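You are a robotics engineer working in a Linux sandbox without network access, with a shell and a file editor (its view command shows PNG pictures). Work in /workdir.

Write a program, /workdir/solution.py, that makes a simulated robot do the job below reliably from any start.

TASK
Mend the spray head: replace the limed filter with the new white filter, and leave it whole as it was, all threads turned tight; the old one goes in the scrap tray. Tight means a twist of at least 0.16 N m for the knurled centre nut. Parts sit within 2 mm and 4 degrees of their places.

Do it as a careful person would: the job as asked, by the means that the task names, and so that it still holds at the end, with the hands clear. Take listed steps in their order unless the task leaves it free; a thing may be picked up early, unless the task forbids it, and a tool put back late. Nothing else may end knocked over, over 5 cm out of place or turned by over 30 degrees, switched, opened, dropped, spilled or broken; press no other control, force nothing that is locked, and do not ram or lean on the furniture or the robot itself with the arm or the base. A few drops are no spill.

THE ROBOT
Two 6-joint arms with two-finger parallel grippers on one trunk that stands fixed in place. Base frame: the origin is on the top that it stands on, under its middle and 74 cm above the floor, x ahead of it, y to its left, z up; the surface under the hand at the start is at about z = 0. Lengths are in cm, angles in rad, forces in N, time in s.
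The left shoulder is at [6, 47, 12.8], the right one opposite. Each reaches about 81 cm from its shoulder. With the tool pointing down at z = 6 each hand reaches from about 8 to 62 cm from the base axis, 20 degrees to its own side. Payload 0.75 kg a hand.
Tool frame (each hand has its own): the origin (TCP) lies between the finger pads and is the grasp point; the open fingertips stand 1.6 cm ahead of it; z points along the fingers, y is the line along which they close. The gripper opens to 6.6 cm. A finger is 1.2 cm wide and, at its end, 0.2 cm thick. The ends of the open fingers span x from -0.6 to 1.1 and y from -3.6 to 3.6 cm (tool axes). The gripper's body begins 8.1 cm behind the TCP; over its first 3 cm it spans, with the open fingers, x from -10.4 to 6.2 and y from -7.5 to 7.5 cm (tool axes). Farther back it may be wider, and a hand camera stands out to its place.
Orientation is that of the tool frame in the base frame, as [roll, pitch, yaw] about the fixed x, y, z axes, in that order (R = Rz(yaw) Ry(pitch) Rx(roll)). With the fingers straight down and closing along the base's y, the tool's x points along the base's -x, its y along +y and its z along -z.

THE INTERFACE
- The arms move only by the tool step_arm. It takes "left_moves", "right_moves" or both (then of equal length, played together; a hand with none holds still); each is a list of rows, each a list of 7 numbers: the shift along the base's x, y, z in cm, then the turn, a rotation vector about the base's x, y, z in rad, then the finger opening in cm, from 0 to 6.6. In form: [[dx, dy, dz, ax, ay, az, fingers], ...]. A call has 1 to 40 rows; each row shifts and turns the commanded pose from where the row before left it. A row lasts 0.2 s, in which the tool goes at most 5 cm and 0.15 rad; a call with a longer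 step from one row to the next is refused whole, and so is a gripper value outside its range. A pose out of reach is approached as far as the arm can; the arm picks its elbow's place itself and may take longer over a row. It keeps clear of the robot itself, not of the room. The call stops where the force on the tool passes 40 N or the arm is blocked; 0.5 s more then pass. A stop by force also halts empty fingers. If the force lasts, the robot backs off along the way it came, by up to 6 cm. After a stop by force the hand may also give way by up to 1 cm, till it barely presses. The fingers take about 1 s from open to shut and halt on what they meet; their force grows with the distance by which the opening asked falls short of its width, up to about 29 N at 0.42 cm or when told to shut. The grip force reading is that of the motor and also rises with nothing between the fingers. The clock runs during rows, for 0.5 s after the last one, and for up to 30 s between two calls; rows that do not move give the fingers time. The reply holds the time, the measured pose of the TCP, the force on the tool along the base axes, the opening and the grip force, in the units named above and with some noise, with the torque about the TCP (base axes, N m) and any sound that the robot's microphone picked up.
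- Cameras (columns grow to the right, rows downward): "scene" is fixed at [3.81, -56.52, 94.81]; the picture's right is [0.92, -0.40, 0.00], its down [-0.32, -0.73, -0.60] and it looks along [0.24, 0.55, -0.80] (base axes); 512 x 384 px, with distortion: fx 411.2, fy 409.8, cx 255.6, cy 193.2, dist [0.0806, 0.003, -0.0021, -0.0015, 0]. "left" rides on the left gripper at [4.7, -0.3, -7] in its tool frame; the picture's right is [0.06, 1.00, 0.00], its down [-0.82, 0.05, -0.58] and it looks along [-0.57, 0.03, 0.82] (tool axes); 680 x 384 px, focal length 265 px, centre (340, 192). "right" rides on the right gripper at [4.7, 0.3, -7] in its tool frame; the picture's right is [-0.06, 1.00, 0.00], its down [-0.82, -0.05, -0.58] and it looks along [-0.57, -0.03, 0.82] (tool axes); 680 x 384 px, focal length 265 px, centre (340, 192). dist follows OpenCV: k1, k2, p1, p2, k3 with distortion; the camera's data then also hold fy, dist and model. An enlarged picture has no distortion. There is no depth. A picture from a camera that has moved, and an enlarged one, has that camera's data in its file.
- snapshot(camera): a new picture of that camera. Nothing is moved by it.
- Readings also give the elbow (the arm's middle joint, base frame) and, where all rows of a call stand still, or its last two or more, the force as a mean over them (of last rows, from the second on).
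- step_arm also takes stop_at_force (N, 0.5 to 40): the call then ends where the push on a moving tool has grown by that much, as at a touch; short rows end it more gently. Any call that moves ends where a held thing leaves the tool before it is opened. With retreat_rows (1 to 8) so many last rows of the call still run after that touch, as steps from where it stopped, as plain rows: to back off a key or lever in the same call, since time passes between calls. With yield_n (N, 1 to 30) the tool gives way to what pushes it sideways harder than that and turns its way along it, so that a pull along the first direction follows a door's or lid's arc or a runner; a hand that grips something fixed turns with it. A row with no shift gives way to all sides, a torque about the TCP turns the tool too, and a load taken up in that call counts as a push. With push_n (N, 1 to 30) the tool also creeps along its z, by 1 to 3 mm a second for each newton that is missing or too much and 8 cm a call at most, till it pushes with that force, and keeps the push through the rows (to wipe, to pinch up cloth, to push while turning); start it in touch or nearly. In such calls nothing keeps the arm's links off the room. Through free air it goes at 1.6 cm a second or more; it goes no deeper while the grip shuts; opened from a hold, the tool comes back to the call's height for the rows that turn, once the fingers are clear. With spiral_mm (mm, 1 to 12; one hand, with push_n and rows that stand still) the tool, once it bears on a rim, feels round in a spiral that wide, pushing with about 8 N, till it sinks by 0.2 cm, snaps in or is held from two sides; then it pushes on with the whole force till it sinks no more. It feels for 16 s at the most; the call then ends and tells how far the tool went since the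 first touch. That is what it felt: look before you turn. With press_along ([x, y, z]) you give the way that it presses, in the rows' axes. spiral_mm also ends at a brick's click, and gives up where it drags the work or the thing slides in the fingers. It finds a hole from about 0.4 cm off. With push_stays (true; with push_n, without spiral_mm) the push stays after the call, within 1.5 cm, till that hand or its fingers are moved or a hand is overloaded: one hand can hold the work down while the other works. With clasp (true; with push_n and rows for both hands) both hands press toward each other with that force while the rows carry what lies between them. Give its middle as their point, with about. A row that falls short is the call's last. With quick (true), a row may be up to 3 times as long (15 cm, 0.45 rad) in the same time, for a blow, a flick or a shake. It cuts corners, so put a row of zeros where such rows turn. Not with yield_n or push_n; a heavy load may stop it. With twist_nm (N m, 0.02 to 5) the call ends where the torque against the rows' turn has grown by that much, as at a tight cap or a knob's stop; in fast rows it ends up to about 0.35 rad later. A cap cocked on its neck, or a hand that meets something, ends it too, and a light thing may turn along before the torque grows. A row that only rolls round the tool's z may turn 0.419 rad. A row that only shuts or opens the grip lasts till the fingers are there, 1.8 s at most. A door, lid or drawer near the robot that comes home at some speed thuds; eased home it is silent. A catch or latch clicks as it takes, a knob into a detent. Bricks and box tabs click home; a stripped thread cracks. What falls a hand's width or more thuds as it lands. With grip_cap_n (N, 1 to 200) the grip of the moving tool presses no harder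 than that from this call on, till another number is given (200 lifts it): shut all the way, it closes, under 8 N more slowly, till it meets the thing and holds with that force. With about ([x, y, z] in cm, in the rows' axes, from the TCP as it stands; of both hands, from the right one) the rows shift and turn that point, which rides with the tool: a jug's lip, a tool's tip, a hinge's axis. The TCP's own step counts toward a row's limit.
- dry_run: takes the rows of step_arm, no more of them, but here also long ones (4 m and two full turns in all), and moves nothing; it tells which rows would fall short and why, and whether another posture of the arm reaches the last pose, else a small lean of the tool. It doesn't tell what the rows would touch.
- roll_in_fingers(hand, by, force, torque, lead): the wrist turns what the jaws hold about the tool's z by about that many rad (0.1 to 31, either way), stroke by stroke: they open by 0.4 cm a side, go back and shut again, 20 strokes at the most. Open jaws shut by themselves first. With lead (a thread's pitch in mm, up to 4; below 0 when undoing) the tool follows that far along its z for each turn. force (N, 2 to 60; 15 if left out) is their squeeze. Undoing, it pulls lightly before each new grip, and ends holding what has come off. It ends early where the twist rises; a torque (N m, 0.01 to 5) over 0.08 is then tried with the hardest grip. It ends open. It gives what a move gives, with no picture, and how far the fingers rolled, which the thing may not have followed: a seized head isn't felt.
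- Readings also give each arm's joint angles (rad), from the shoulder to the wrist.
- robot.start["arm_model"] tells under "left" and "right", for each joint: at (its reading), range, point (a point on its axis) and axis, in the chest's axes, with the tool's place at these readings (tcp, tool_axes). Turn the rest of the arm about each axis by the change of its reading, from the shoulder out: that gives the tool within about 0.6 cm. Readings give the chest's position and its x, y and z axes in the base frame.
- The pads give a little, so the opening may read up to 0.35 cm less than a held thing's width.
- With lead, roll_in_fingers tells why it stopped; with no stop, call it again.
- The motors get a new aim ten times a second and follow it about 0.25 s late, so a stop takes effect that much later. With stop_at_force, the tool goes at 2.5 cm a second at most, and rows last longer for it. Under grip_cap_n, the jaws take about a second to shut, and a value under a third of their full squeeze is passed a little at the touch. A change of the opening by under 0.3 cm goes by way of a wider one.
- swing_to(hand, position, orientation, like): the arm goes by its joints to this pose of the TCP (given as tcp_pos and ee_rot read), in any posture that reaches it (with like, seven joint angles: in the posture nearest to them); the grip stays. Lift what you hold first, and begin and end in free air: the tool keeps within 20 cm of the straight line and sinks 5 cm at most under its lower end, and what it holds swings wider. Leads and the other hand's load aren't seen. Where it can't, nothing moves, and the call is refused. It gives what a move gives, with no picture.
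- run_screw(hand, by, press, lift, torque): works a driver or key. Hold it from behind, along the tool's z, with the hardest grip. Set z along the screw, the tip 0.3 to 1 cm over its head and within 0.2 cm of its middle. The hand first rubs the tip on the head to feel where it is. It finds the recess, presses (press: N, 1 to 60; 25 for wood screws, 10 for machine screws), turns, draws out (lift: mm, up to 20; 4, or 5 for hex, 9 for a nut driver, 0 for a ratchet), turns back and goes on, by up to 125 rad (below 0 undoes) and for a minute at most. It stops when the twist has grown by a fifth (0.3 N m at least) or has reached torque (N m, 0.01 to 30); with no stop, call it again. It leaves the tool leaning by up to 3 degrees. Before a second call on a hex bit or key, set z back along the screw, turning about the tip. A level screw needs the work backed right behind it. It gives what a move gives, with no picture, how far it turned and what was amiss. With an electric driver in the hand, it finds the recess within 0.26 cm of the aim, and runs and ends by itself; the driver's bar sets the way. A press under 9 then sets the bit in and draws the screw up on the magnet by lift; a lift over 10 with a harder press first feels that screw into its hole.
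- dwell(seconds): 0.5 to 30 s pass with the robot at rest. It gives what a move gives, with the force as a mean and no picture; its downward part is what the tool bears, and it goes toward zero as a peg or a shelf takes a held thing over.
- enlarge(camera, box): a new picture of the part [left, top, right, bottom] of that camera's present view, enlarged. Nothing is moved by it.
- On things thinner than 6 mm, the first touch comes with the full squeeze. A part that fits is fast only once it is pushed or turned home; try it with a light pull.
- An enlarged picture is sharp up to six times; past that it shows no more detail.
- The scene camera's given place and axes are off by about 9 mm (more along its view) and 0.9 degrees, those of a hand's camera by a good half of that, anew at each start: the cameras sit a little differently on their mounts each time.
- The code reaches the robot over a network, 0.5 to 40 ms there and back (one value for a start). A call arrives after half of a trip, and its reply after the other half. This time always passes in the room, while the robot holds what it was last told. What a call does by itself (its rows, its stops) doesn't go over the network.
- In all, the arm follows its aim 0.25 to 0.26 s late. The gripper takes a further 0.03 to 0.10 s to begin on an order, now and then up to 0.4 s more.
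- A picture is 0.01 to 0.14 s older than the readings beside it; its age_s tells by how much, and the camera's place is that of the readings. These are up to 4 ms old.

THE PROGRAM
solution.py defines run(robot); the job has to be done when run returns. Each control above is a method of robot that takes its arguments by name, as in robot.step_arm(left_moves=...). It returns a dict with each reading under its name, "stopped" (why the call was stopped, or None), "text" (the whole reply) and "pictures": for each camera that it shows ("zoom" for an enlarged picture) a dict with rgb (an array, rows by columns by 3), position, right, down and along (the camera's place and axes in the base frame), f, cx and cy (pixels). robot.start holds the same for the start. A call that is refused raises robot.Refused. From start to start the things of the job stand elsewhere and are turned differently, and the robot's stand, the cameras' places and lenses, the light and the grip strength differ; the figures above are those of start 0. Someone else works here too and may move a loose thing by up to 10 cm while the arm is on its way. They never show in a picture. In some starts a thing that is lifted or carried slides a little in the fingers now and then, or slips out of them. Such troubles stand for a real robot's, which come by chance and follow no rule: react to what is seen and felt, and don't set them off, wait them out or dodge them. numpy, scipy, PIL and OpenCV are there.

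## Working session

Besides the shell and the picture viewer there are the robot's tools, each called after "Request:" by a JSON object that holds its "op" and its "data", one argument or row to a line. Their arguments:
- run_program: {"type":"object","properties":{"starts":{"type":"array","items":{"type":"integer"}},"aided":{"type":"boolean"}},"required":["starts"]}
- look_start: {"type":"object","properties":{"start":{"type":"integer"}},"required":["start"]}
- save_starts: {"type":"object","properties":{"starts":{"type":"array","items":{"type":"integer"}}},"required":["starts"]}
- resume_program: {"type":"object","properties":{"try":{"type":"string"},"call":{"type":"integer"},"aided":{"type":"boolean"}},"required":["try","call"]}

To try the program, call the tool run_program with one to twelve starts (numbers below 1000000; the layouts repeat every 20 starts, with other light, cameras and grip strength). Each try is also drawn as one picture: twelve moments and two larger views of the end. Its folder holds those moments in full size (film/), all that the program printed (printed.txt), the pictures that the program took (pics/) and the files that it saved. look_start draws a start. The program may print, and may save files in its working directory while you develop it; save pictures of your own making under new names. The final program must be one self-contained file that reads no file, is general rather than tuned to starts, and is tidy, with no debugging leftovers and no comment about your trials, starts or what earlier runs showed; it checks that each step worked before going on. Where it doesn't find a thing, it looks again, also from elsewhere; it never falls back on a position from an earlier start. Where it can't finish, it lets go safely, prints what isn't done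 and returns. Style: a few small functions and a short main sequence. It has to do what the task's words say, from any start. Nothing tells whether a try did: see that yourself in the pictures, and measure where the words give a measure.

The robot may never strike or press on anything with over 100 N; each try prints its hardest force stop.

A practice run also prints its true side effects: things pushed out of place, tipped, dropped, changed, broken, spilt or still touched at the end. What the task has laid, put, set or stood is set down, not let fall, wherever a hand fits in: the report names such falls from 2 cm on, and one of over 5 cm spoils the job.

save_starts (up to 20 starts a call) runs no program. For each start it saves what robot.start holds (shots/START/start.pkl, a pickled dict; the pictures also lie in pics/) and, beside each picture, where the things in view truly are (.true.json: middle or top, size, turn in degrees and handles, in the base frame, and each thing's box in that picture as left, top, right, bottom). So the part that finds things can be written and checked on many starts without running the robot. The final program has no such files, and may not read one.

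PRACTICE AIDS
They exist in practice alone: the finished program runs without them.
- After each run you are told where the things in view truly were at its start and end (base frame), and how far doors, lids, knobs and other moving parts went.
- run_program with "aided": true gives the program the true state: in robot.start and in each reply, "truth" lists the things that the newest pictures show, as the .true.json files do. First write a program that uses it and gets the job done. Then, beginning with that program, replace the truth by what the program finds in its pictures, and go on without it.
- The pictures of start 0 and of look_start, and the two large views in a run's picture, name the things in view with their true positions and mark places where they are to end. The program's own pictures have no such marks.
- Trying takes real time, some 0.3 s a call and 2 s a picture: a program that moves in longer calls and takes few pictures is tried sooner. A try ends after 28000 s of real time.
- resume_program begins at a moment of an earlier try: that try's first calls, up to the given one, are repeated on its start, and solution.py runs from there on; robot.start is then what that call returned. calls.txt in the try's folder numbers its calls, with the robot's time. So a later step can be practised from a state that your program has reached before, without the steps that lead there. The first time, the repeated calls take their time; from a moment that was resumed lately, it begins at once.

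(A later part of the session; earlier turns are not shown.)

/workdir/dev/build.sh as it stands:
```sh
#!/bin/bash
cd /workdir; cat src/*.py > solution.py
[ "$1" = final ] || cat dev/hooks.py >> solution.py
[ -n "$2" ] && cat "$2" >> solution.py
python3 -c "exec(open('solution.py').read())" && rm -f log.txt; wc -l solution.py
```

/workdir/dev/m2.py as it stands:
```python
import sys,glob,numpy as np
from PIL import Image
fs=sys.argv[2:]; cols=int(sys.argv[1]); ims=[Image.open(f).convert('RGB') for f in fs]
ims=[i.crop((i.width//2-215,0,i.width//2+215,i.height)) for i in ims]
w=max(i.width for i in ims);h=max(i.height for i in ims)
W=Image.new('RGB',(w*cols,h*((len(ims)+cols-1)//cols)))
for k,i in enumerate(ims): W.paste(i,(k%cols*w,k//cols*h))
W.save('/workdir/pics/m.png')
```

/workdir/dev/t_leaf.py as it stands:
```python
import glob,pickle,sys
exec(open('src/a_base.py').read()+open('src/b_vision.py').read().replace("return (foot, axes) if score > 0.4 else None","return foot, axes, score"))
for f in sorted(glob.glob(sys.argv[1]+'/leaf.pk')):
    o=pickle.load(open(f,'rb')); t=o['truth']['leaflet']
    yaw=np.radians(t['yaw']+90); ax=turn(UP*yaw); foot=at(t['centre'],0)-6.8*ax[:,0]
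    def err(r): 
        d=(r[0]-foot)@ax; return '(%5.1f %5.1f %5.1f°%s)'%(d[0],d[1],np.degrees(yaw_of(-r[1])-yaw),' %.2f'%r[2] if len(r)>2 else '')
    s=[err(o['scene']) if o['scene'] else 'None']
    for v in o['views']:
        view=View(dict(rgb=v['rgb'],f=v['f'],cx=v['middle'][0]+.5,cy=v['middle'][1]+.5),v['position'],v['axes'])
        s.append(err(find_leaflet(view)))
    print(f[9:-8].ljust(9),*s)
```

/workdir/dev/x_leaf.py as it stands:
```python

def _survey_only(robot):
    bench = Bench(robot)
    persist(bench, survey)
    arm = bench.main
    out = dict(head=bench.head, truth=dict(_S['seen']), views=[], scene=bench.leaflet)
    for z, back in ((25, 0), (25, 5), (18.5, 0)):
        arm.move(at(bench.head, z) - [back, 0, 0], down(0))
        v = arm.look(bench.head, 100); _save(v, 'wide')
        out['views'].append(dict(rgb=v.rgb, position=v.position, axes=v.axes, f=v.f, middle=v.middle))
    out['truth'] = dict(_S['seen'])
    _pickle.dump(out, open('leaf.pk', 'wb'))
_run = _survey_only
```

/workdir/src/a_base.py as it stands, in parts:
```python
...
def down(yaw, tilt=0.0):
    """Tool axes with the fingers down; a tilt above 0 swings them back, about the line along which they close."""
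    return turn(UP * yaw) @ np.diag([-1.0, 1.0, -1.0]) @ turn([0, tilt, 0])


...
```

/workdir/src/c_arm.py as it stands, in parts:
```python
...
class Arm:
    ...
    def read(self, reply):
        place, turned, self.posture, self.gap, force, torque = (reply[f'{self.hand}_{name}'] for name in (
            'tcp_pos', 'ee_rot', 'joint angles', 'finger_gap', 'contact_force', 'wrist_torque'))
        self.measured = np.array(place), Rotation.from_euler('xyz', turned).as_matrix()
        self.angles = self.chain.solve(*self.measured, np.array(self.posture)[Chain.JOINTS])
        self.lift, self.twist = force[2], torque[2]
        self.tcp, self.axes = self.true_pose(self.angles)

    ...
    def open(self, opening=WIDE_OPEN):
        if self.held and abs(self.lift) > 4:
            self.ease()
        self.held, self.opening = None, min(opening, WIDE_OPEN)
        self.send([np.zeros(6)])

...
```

View /workdir/pics/m.png

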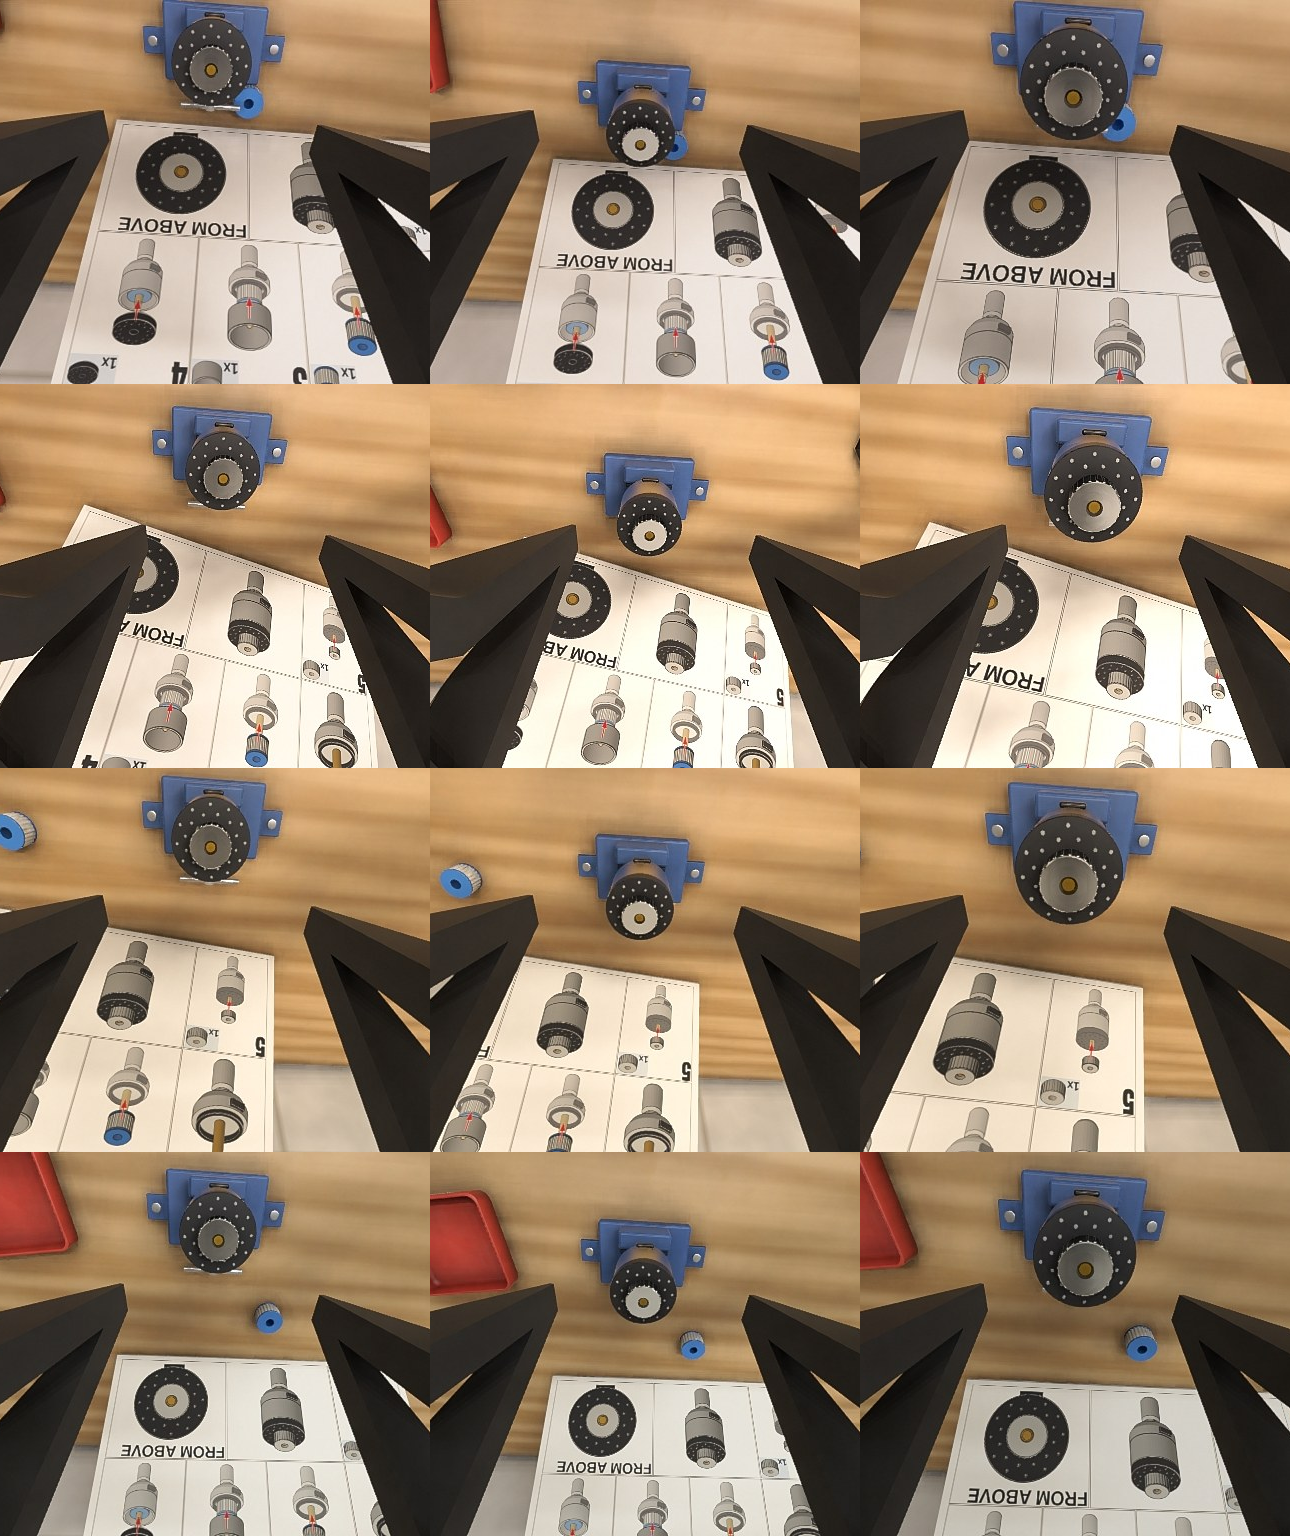

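```bash
cd /workdir && for f in runs/03[1245]_*/log.txt; do grep -m1 "spray_head" $f | sed 's/.*spray_head//' | awk -v f=$f '{printf "%s ", substr(f,6,12); for(i=1;i<=NF;i++) if($i=="share") printf "%s | ", $(i+1)}'; done; echo
sed -i 's/for z, back in ((25, 0), (25, 5), (18.5, 0)):/arm.open(0)\n    for z, back in ((25, 0), (28, 0), (18.5, 0)):/' dev/x_leaf.py && dev/build.sh dev dev/x_leaf.py
```

```text
031_start123 0.59 | 031_start124 0.6 | 031_start127 0.57 | 031_start131 0.61 | 031_start135 0.68 | 031_start137 0.67 | 031_start139 0.5 | 031_start143 0.62 | 032_start200 0.64 | 032_start201 0.22 | 032_start202 0.52 | 032_start203 0.57 | 032_start204 0.6 | 032_start205 0.6 | 032_start206 0.46 | 032_start207 0.54 | 032_start208 0.54 | 032_start209 0.57 | 034_start201 0.21 | 034_start203 0.54 | 034_start206 0.47 | 034_start207 0.54 | 035_start201 0.2 | 035_start206 0.45 | 035_start207 0.54 | 035_start41/ 0.58 | 035_start42/ 0.51 | 035_start43/ 0.64 | 035_start44/ 0.5 | 035_start45/ 0.67 | 035_start48/ 0.61 | 035_start49/ 0.5 | 035_start50/ 0.65 | 035_start52/ 0.6 | 
1348 solution.py
```

Request:
{"op": "run_program", "data": {
  "starts": [201,207,44,45,49,52],
  "aided": true
}}

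```text
start 201: the program ran to its end; ended at 52 s after 41 calls; force stops 0; side effects: none; picture: runs/036_start201/film.png
truly, at the start (base frame, cm): white filter middle [26.0, 3.1, 1.3], turned -175.0 degrees; chrome shell middle [20.8, -1.0, 9.3], turned -90.0 degrees; spray rose middle [20.8, -1.0, 11.1], turned -90.0 degrees; knurled centre nut middle [20.8, -1.0, 12.5], turned -90.0 degrees; scrap tray top [15.4, -26.9, 0.4], turned -101.0 degrees; leaflet middle [39.3, 8.7, 13.3], turned -91.0 degrees; scrap tray middle [15.4, -26.9, 1.5], turned -101.0 degrees
truly, at the end (base frame, cm): white filter middle [26.0, 3.1, 1.3], turned -175.0 degrees; chrome shell middle [20.8, -1.0, 9.3], turned -90.0 degrees; spray rose middle [20.8, -1.0, 11.1], turned -90.0 degrees; knurled centre nut middle [20.8, -1.0, 12.5], turned -90.0 degrees; scrap tray top [15.4, -26.9, 0.4], turned -101.0 degrees; leaflet middle [39.3, 8.7, 13.3], turned -91.0 degrees; scrap tray middle [15.4, -26.9, 1.5], turned -101.0 degrees
  52.3 #41  END cpu 11

start 207: the program ran to its end; ended at 32 s after 26 calls; force stops 0; side effects: none; picture: runs/036_start207/film.png
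truly, at the start (base frame, cm): white filter middle [3.3, -12.5, 1.3], turned -73.0 degrees; chrome shell middle [15.8, 14.0, 9.3], turned -90.0 degrees; spray rose middle [15.8, 14.0, 11.1], turned -90.0 degrees; knurled centre nut middle [15.8, 14.0, 12.5], turned -90.0 degrees; scrap tray top [19.4, -17.0, 0.4], turned -86.0 degrees; leaflet middle [38.7, 15.3, 13.3], turned -107.0 degrees; scrap tray middle [19.4, -17.0, 1.5], turned -86.0 degrees
truly, at the end (base frame, cm): white filter middle [3.3, -12.5, 1.3], turned -73.0 degrees; chrome shell middle [15.8, 14.0, 9.3], turned -90.0 degrees; spray rose middle [15.8, 14.0, 11.1], turned -90.0 degrees; knurled centre nut middle [15.8, 14.0, 12.5], turned -90.0 degrees; scrap tray top [19.4, -17.0, 0.4], turned -86.0 degrees; leaflet middle [38.7, 15.3, 13.3], turned -107.0 degrees; scrap tray middle [19.4, -17.0, 1.5], turned -86.0 degrees
  32.3 #26  END cpu 9

start 44: the program ran to its end; ended at 29 s after 26 calls; force stops 0; side effects: none; picture: runs/036_start44/film.png
truly, at the start (base frame, cm): white filter middle [9.2, 7.6, 1.3], turned 3.0 degrees; chrome shell middle [30.8, 14.0, 9.3], turned -90.0 degrees; spray rose middle [30.8, 14.0, 11.1], turned -90.0 degrees; knurled centre nut middle [30.8, 14.0, 12.5], turned -90.0 degrees; scrap tray top [31.4, 0.7, 0.4], turned -78.0 degrees; leaflet middle [55.1, 17.3, 13.3], turned -87.0 degrees; scrap tray middle [31.4, 0.7, 1.5], turned -78.0 degrees
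truly, at the end (base frame, cm): white filter middle [9.2, 7.6, 1.3], turned 3.0 degrees; chrome shell middle [30.8, 14.0, 9.3], turned -90.0 degrees; spray rose middle [30.8, 14.0, 11.1], turned -90.0 degrees; knurled centre nut middle [30.8, 14.0, 12.5], turned -90.0 degrees; scrap tray top [31.4, 0.7, 0.4], turned -78.0 degrees; scrap tray middle [31.4, 0.7, 1.5], turned -78.0 degrees; leaflet middle [55.1, 17.3, 13.3], turned -87.0 degrees
  28.5 #26  END cpu 9

start 45: the program ran to its end; ended at 31 s after 26 calls; force stops 0; side effects: none; picture: runs/036_start45/film.png
truly, at the start (base frame, cm): white filter middle [23.0, -16.5, 1.3], turned 166.0 degrees; chrome shell middle [20.8, 4.0, 9.3], turned -90.0 degrees; spray rose middle [20.8, 4.0, 11.1], turned -90.0 degrees; knurled centre nut middle [20.8, 4.0, 12.5], turned -90.0 degrees; scrap tray top [18.1, -28.9, 0.4], turned -88.0 degrees; leaflet middle [44.1, -8.4, 13.3], turned -98.0 degrees; scrap tray middle [18.1, -28.9, 1.5], turned -88.0 degrees; descaler carton middle [51.8, 61.0, 3.0], turned -85.0 degrees
truly, at the end (base frame, cm): white filter middle [23.0, -16.5, 1.3], turned 166.0 degrees; chrome shell middle [20.8, 4.0, 9.3], turned -90.0 degrees; spray rose middle [20.8, 4.0, 11.1], turned -90.0 degrees; knurled centre nut middle [20.8, 4.0, 12.5], turned -90.0 degrees; scrap tray top [18.1, -28.9, 0.4], turned -88.0 degrees; leaflet middle [44.1, -8.4, 13.3], turned -98.0 degrees; scrap tray middle [18.1, -28.9, 1.5], turned -88.0 degrees
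  30.6 #26  END cpu 9

start 49: the program ran to its end; ended at 33 s after 26 calls; force stops 0; side effects: none; picture: runs/036_start49/film.png
truly, at the start (base frame, cm): white filter middle [17.6, 1.1, 1.3], turned 15.0 degrees; chrome shell middle [20.8, 9.0, 9.3], turned -90.0 degrees; spray rose middle [20.8, 9.0, 11.1], turned -90.0 degrees; knurled centre nut middle [20.8, 9.0, 12.5], turned -90.0 degrees; scrap tray top [18.1, -9.8, 0.4], turned 163.0 degrees; leaflet middle [47.9, 5.3, 13.3], turned -94.0 degrees; scrap tray middle [18.1, -9.8, 1.5], turned 163.0 degrees
truly, at the end (base frame, cm): white filter middle [17.6, 1.1, 1.3], turned 15.0 degrees; chrome shell middle [20.8, 9.0, 9.3], turned -90.0 degrees; spray rose middle [20.8, 9.0, 11.1], turned -90.0 degrees; knurled centre nut middle [20.8, 9.0, 12.5], turned -90.0 degrees; scrap tray top [18.1, -9.8, 0.4], turned 163.0 degrees; scrap tray middle [18.1, -9.8, 1.5], turned 163.0 degrees; leaflet middle [47.9, 5.3, 13.3], turned -94.0 degrees
  32.6 #26  END cpu 9

start 52: the program ran to its end; ended at 32 s after 26 calls; force stops 0; side effects: none; picture: runs/036_start52/film.png
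truly, at the start (base frame, cm): white filter middle [24.2, -5.1, 1.3], turned -24.0 degrees; chrome shell middle [20.8, 9.0, 9.3], turned -90.0 degrees; spray rose middle [20.8, 9.0, 11.1], turned -90.0 degrees; knurled centre nut middle [20.8, 9.0, 12.5], turned -90.0 degrees; scrap tray top [12.9, -13.7, 0.4], turned -111.0 degrees; leaflet middle [48.5, 12.0, 13.3], turned -80.0 degrees; scrap tray middle [12.9, -13.7, 1.5], turned -111.0 degrees
truly, at the end (base frame, cm): white filter middle [24.2, -5.1, 1.3], turned -24.0 degrees; chrome shell middle [20.8, 9.0, 9.3], turned -90.0 degrees; spray rose middle [20.8, 9.0, 11.1], turned -90.0 degrees; knurled centre nut middle [20.8, 9.0, 12.5], turned -90.0 degrees; scrap tray top [12.9, -13.7, 0.4], turned -111.0 degrees; leaflet middle [48.5, 12.0, 13.3], turned -80.0 degrees; scrap tray middle [12.9, -13.7, 1.5], turned -111.0 degrees
  32.2 #26  END cpu 9
```

```bash
cd /workdir && python3 dev/t_leaf.py 'runs/036_*'; python3 dev/m2.py 3 runs/036_start{201,207,44}/v*wide.jpg
```

```text
start201  ( -7.0  -0.4  -3.6°) ( -3.0   1.1  -1.3° 0.89) ( -3.0   1.1  -1.3° 0.89) ( -3.0   1.1  -1.3° 0.69)
start207  ( -2.8  -6.9  -1.3°) ( -3.6  -0.9   1.0° 0.56) ( -3.6  -0.9  -1.3° 0.69) ( -3.6  -0.9  -1.3° 0.49)
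start44   ( -2.8   0.7  -0.7°) ( -3.3   0.7  -0.7° 0.69) ( -3.4  -0.8   1.6° 0.83) ( -3.3   0.7  -3.0° 0.36)
start45   ( -2.5   0.6  -1.2°) ( -2.8  -0.9   3.4° 0.69) ( -1.5   0.8  -3.5° 0.69) ( -2.5   0.6  -1.2° 0.63)
start49   ( -3.0  -2.0  -0.6°) ( -1.6  -0.4  -5.2° 0.49) ( -1.9  -3.4  -5.2° 0.49) ( 20.8 -27.4   8.6° 0.36)
start52   ( -3.9  -0.1  -0.8°) (  2.3   3.3 -44.4° 0.23) (  0.9 -13.2 -42.1° 0.29) ( -2.4   2.6 -44.4° 0.29)
```

View /workdir/pics/m.png

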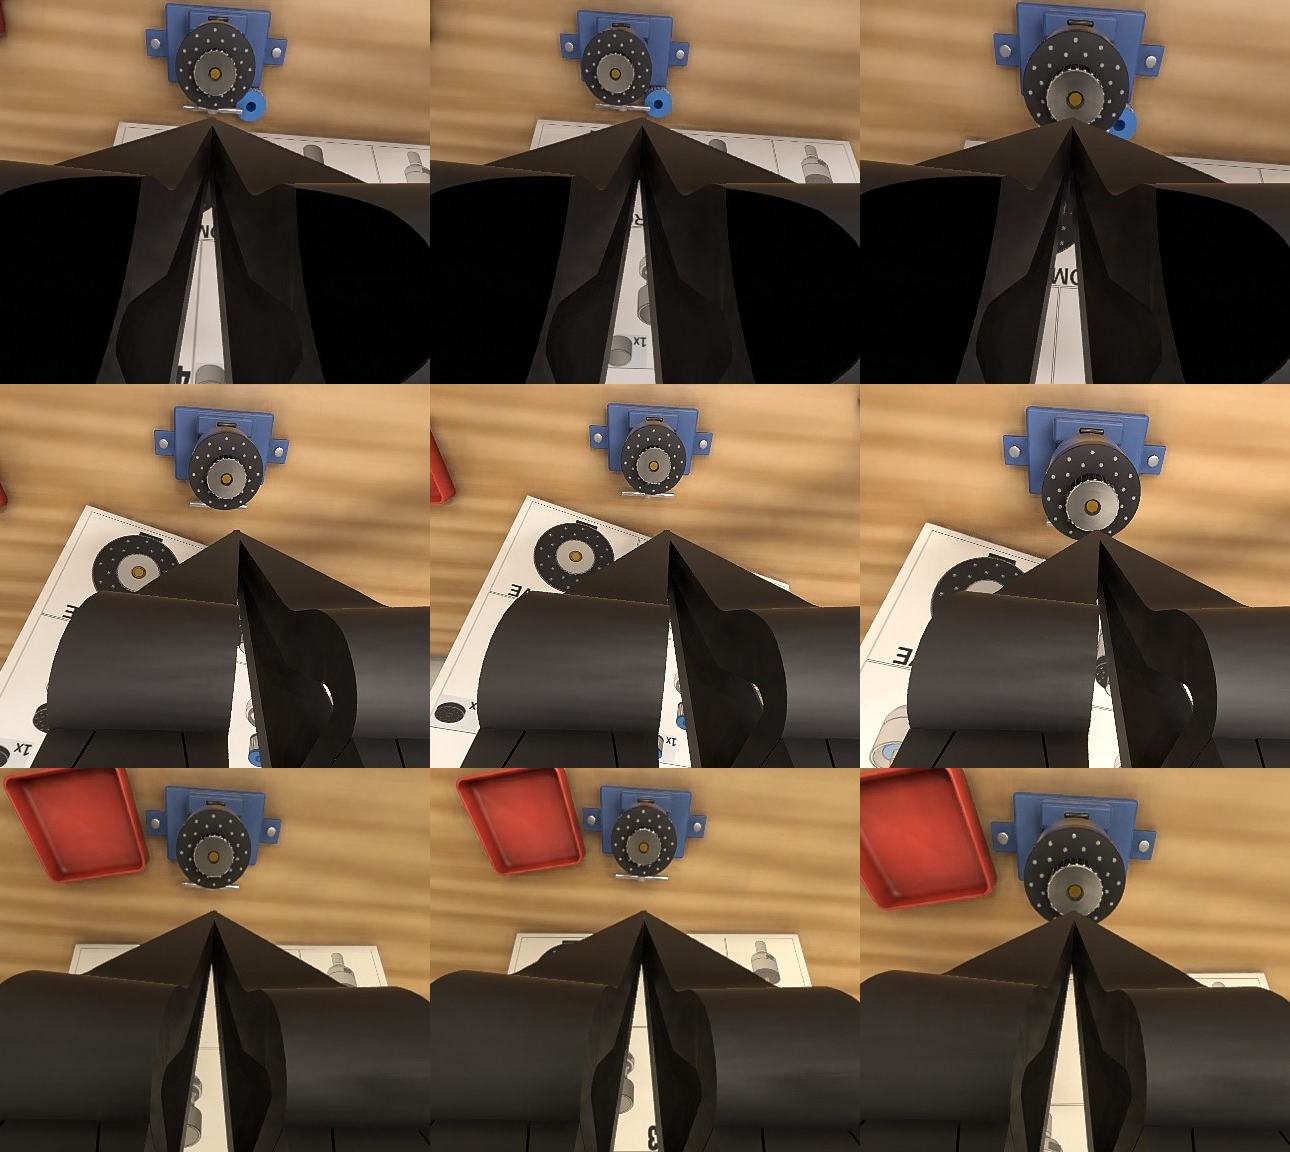

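```bash
cd /workdir && python3 - <<'EOF'
s=open('dev/x_leaf.py').read()
s=s.replace("    arm.open(0)\n","").replace("for z, back in ((25, 0), (28, 0), (18.5, 0)):","for z, back, tilt in ((25, -4, -0.2), (25, -5, -0.3), (20, -5, -0.3)):").replace("down(0))","down(0, tilt))")
open('dev/x_leaf.py','w').write(s)
EOF
dev/build.sh dev dev/x_leaf.py
```

```text
1347 solution.py
```

Request:
{"op": "run_program", "data": {
  "starts": [201,207,44,48,49,52],
  "aided": true
}}

```text
start 201: the program ran to its end; ended at 59 s after 40 calls; force stops 0; side effects: none; picture: runs/037_start201/film.png
truly, at the start (base frame, cm): white filter middle [26.0, 3.1, 1.3], turned -175.0 degrees; chrome shell middle [20.8, -1.0, 9.3], turned -90.0 degrees; spray rose middle [20.8, -1.0, 11.1], turned -90.0 degrees; knurled centre nut middle [20.8, -1.0, 12.5], turned -90.0 degrees; scrap tray top [15.4, -26.9, 0.4], turned -101.0 degrees; leaflet middle [39.3, 8.7, 13.3], turned -91.0 degrees; scrap tray middle [15.4, -26.9, 1.5], turned -101.0 degrees
truly, at the end (base frame, cm): white filter middle [26.0, 3.1, 1.3], turned -175.0 degrees; chrome shell middle [20.8, -1.0, 9.3], turned -90.0 degrees; spray rose middle [20.8, -1.0, 11.1], turned -90.0 degrees; knurled centre nut middle [20.8, -1.0, 12.5], turned -90.0 degrees; scrap tray top [15.4, -26.9, 0.4], turned -101.0 degrees; leaflet middle [39.3, 8.7, 13.3], turned -91.0 degrees; scrap tray middle [15.4, -26.9, 1.5], turned -101.0 degrees
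  59.2 #40  END cpu 21

start 207: the program ran to its end; ended at 38 s after 25 calls; force stops 0; side effects: none; picture: runs/037_start207/film.png
truly, at the start (base frame, cm): white filter middle [3.3, -12.5, 1.3], turned -73.0 degrees; chrome shell middle [15.8, 14.0, 9.3], turned -90.0 degrees; spray rose middle [15.8, 14.0, 11.1], turned -90.0 degrees; knurled centre nut middle [15.8, 14.0, 12.5], turned -90.0 degrees; scrap tray top [19.4, -17.0, 0.4], turned -86.0 degrees; leaflet middle [38.7, 15.3, 13.3], turned -107.0 degrees; scrap tray middle [19.4, -17.0, 1.5], turned -86.0 degrees
truly, at the end (base frame, cm): white filter middle [3.3, -12.5, 1.3], turned -73.0 degrees; chrome shell middle [15.8, 14.0, 9.3], turned -90.0 degrees; spray rose middle [15.8, 14.0, 11.1], turned -90.0 degrees; knurled centre nut middle [15.8, 14.0, 12.5], turned -90.0 degrees; scrap tray top [19.4, -17.0, 0.4], turned -86.0 degrees; leaflet middle [38.7, 15.3, 13.3], turned -107.0 degrees; scrap tray middle [19.4, -17.0, 1.5], turned -86.0 degrees
  37.6 #25  END cpu 16

start 44: the program ran to its end; ended at 35 s after 25 calls; force stops 0; side effects: none; picture: runs/037_start44/film.png
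truly, at the start (base frame, cm): white filter middle [9.2, 7.6, 1.3], turned 3.0 degrees; chrome shell middle [30.8, 14.0, 9.3], turned -90.0 degrees; spray rose middle [30.8, 14.0, 11.1], turned -90.0 degrees; knurled centre nut middle [30.8, 14.0, 12.5], turned -90.0 degrees; scrap tray top [31.4, 0.7, 0.4], turned -78.0 degrees; leaflet middle [55.1, 17.3, 13.3], turned -87.0 degrees; scrap tray middle [31.4, 0.7, 1.5], turned -78.0 degrees
truly, at the end (base frame, cm): white filter middle [9.2, 7.6, 1.3], turned 3.0 degrees; chrome shell middle [30.8, 14.0, 9.3], turned -90.0 degrees; spray rose middle [30.8, 14.0, 11.1], turned -90.0 degrees; knurled centre nut middle [30.8, 14.0, 12.5], turned -90.0 degrees; scrap tray top [31.4, 0.7, 0.4], turned -78.0 degrees; leaflet middle [55.1, 17.3, 13.3], turned -87.0 degrees; scrap tray middle [31.4, 0.7, 1.5], turned -78.0 degrees
  34.5 #25  END cpu 17

start 48: the program ran to its end; ended at 37 s after 25 calls; force stops 0; side effects: none; picture: runs/037_start48/film.png
truly, at the start (base frame, cm): white filter middle [33.8, 17.1, 1.3], turned -125.0 degrees; chrome shell middle [30.8, 4.0, 9.3], turned -90.0 degrees; spray rose middle [30.8, 4.0, 11.1], turned -90.0 degrees; knurled centre nut middle [30.8, 4.0, 12.5], turned -90.0 degrees; scrap tray top [26.9, -19.3, 0.4], turned -112.0 degrees; scrap tray middle [26.9, -19.3, 1.5], turned -112.0 degrees; leaflet middle [53.7, 3.1, 13.3], turned -95.0 degrees
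truly, at the end (base frame, cm): white filter middle [33.8, 17.1, 1.3], turned -125.0 degrees; chrome shell middle [30.8, 4.0, 9.3], turned -90.0 degrees; spray rose middle [30.8, 4.0, 11.1], turned -90.0 degrees; knurled centre nut middle [30.8, 4.0, 12.5], turned -90.0 degrees; scrap tray top [26.9, -19.3, 0.4], turned -112.0 degrees; leaflet middle [53.7, 3.1, 13.3], turned -95.0 degrees; scrap tray middle [26.9, -19.3, 1.5], turned -112.0 degrees
  37.5 #25  END cpu 16

start 49: the program ran to its end; ended at 37 s after 25 calls; force stops 0; side effects: none; picture: runs/037_start49/film.png
truly, at the start (base frame, cm): white filter middle [17.6, 1.1, 1.3], turned 15.0 degrees; chrome shell middle [20.8, 9.0, 9.3], turned -90.0 degrees; spray rose middle [20.8, 9.0, 11.1], turned -90.0 degrees; knurled centre nut middle [20.8, 9.0, 12.5], turned -90.0 degrees; scrap tray top [18.1, -9.8, 0.4], turned 163.0 degrees; leaflet middle [47.9, 5.3, 13.3], turned -94.0 degrees; scrap tray middle [18.1, -9.8, 1.5], turned 163.0 degrees
truly, at the end (base frame, cm): white filter middle [17.6, 1.1, 1.3], turned 15.0 degrees; chrome shell middle [20.8, 9.0, 9.3], turned -90.0 degrees; spray rose middle [20.8, 9.0, 11.1], turned -90.0 degrees; knurled centre nut middle [20.8, 9.0, 12.5], turned -90.0 degrees; scrap tray top [18.1, -9.8, 0.4], turned 163.0 degrees; leaflet middle [47.9, 5.3, 13.3], turned -94.0 degrees; scrap tray middle [18.1, -9.8, 1.5], turned 163.0 degrees
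  36.6 #25  END cpu 15

start 52: the program ran to its end; ended at 38 s after 25 calls; force stops 0; side effects: none; picture: runs/037_start52/film.png
truly, at the start (base frame, cm): white filter middle [24.2, -5.1, 1.3], turned -24.0 degrees; chrome shell middle [20.8, 9.0, 9.3], turned -90.0 degrees; spray rose middle [20.8, 9.0, 11.1], turned -90.0 degrees; knurled centre nut middle [20.8, 9.0, 12.5], turned -90.0 degrees; scrap tray top [12.9, -13.7, 0.4], turned -111.0 degrees; leaflet middle [48.5, 12.0, 13.3], turned -80.0 degrees; scrap tray middle [12.9, -13.7, 1.5], turned -111.0 degrees
truly, at the end (base frame, cm): white filter middle [24.2, -5.1, 1.3], turned -24.0 degrees; chrome shell middle [20.8, 9.0, 9.3], turned -90.0 degrees; spray rose middle [20.8, 9.0, 11.1], turned -90.0 degrees; knurled centre nut middle [20.8, 9.0, 12.5], turned -90.0 degrees; scrap tray top [12.9, -13.7, 0.4], turned -111.0 degrees; leaflet middle [48.5, 12.0, 13.3], turned -80.0 degrees; scrap tray middle [12.9, -13.7, 1.5], turned -111.0 degrees
  38.2 #25  END cpu 17
```

```bash
cd /workdir && python3 dev/t_leaf.py 'runs/037_*'; python3 dev/m2.py 3 runs/037_start{201,207,52}/v*wide.jpg
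```

```text
start201  ( -7.0  -0.4  -3.6°) ( -3.0   1.1  -1.3° 1.16) ( -3.0   1.1   1.0° 1.09) ( -2.5  -0.4   1.0° 1.09)
start207  ( -3.3  -7.1  -3.6°) ( -3.1  -0.7  -1.3° 1.16) ( -2.6  -0.6  -1.3° 1.09) ( -3.1  -0.7   1.0° 1.16)
start44   ( -1.7   2.1  -0.7°) ( -3.4  -0.8  -0.7° 1.16) ( -3.4  -0.8  -0.7° 1.16) ( -3.4  -0.8  -0.7° 1.16)
start48   ( -3.4   0.0  -1.9°) ( -2.9   0.1  -1.9° 1.16) ( -2.9   0.1  -1.9° 1.16) ( -2.9   0.1  -1.9° 1.16)
start49   ( -3.0  -2.0  -0.6°) ( -3.1  -0.5  -0.6° 1.09) ( -3.1  -0.5  -0.6° 1.16) ( -3.1  -0.5  -0.6° 1.16)
start52   ( -4.4  -0.1   1.5°) ( -4.9   0.0  -0.8° 0.96) ( -4.9   0.0  -0.8° 1.16) ( -4.4  -0.1  -3.1° 0.96)
```

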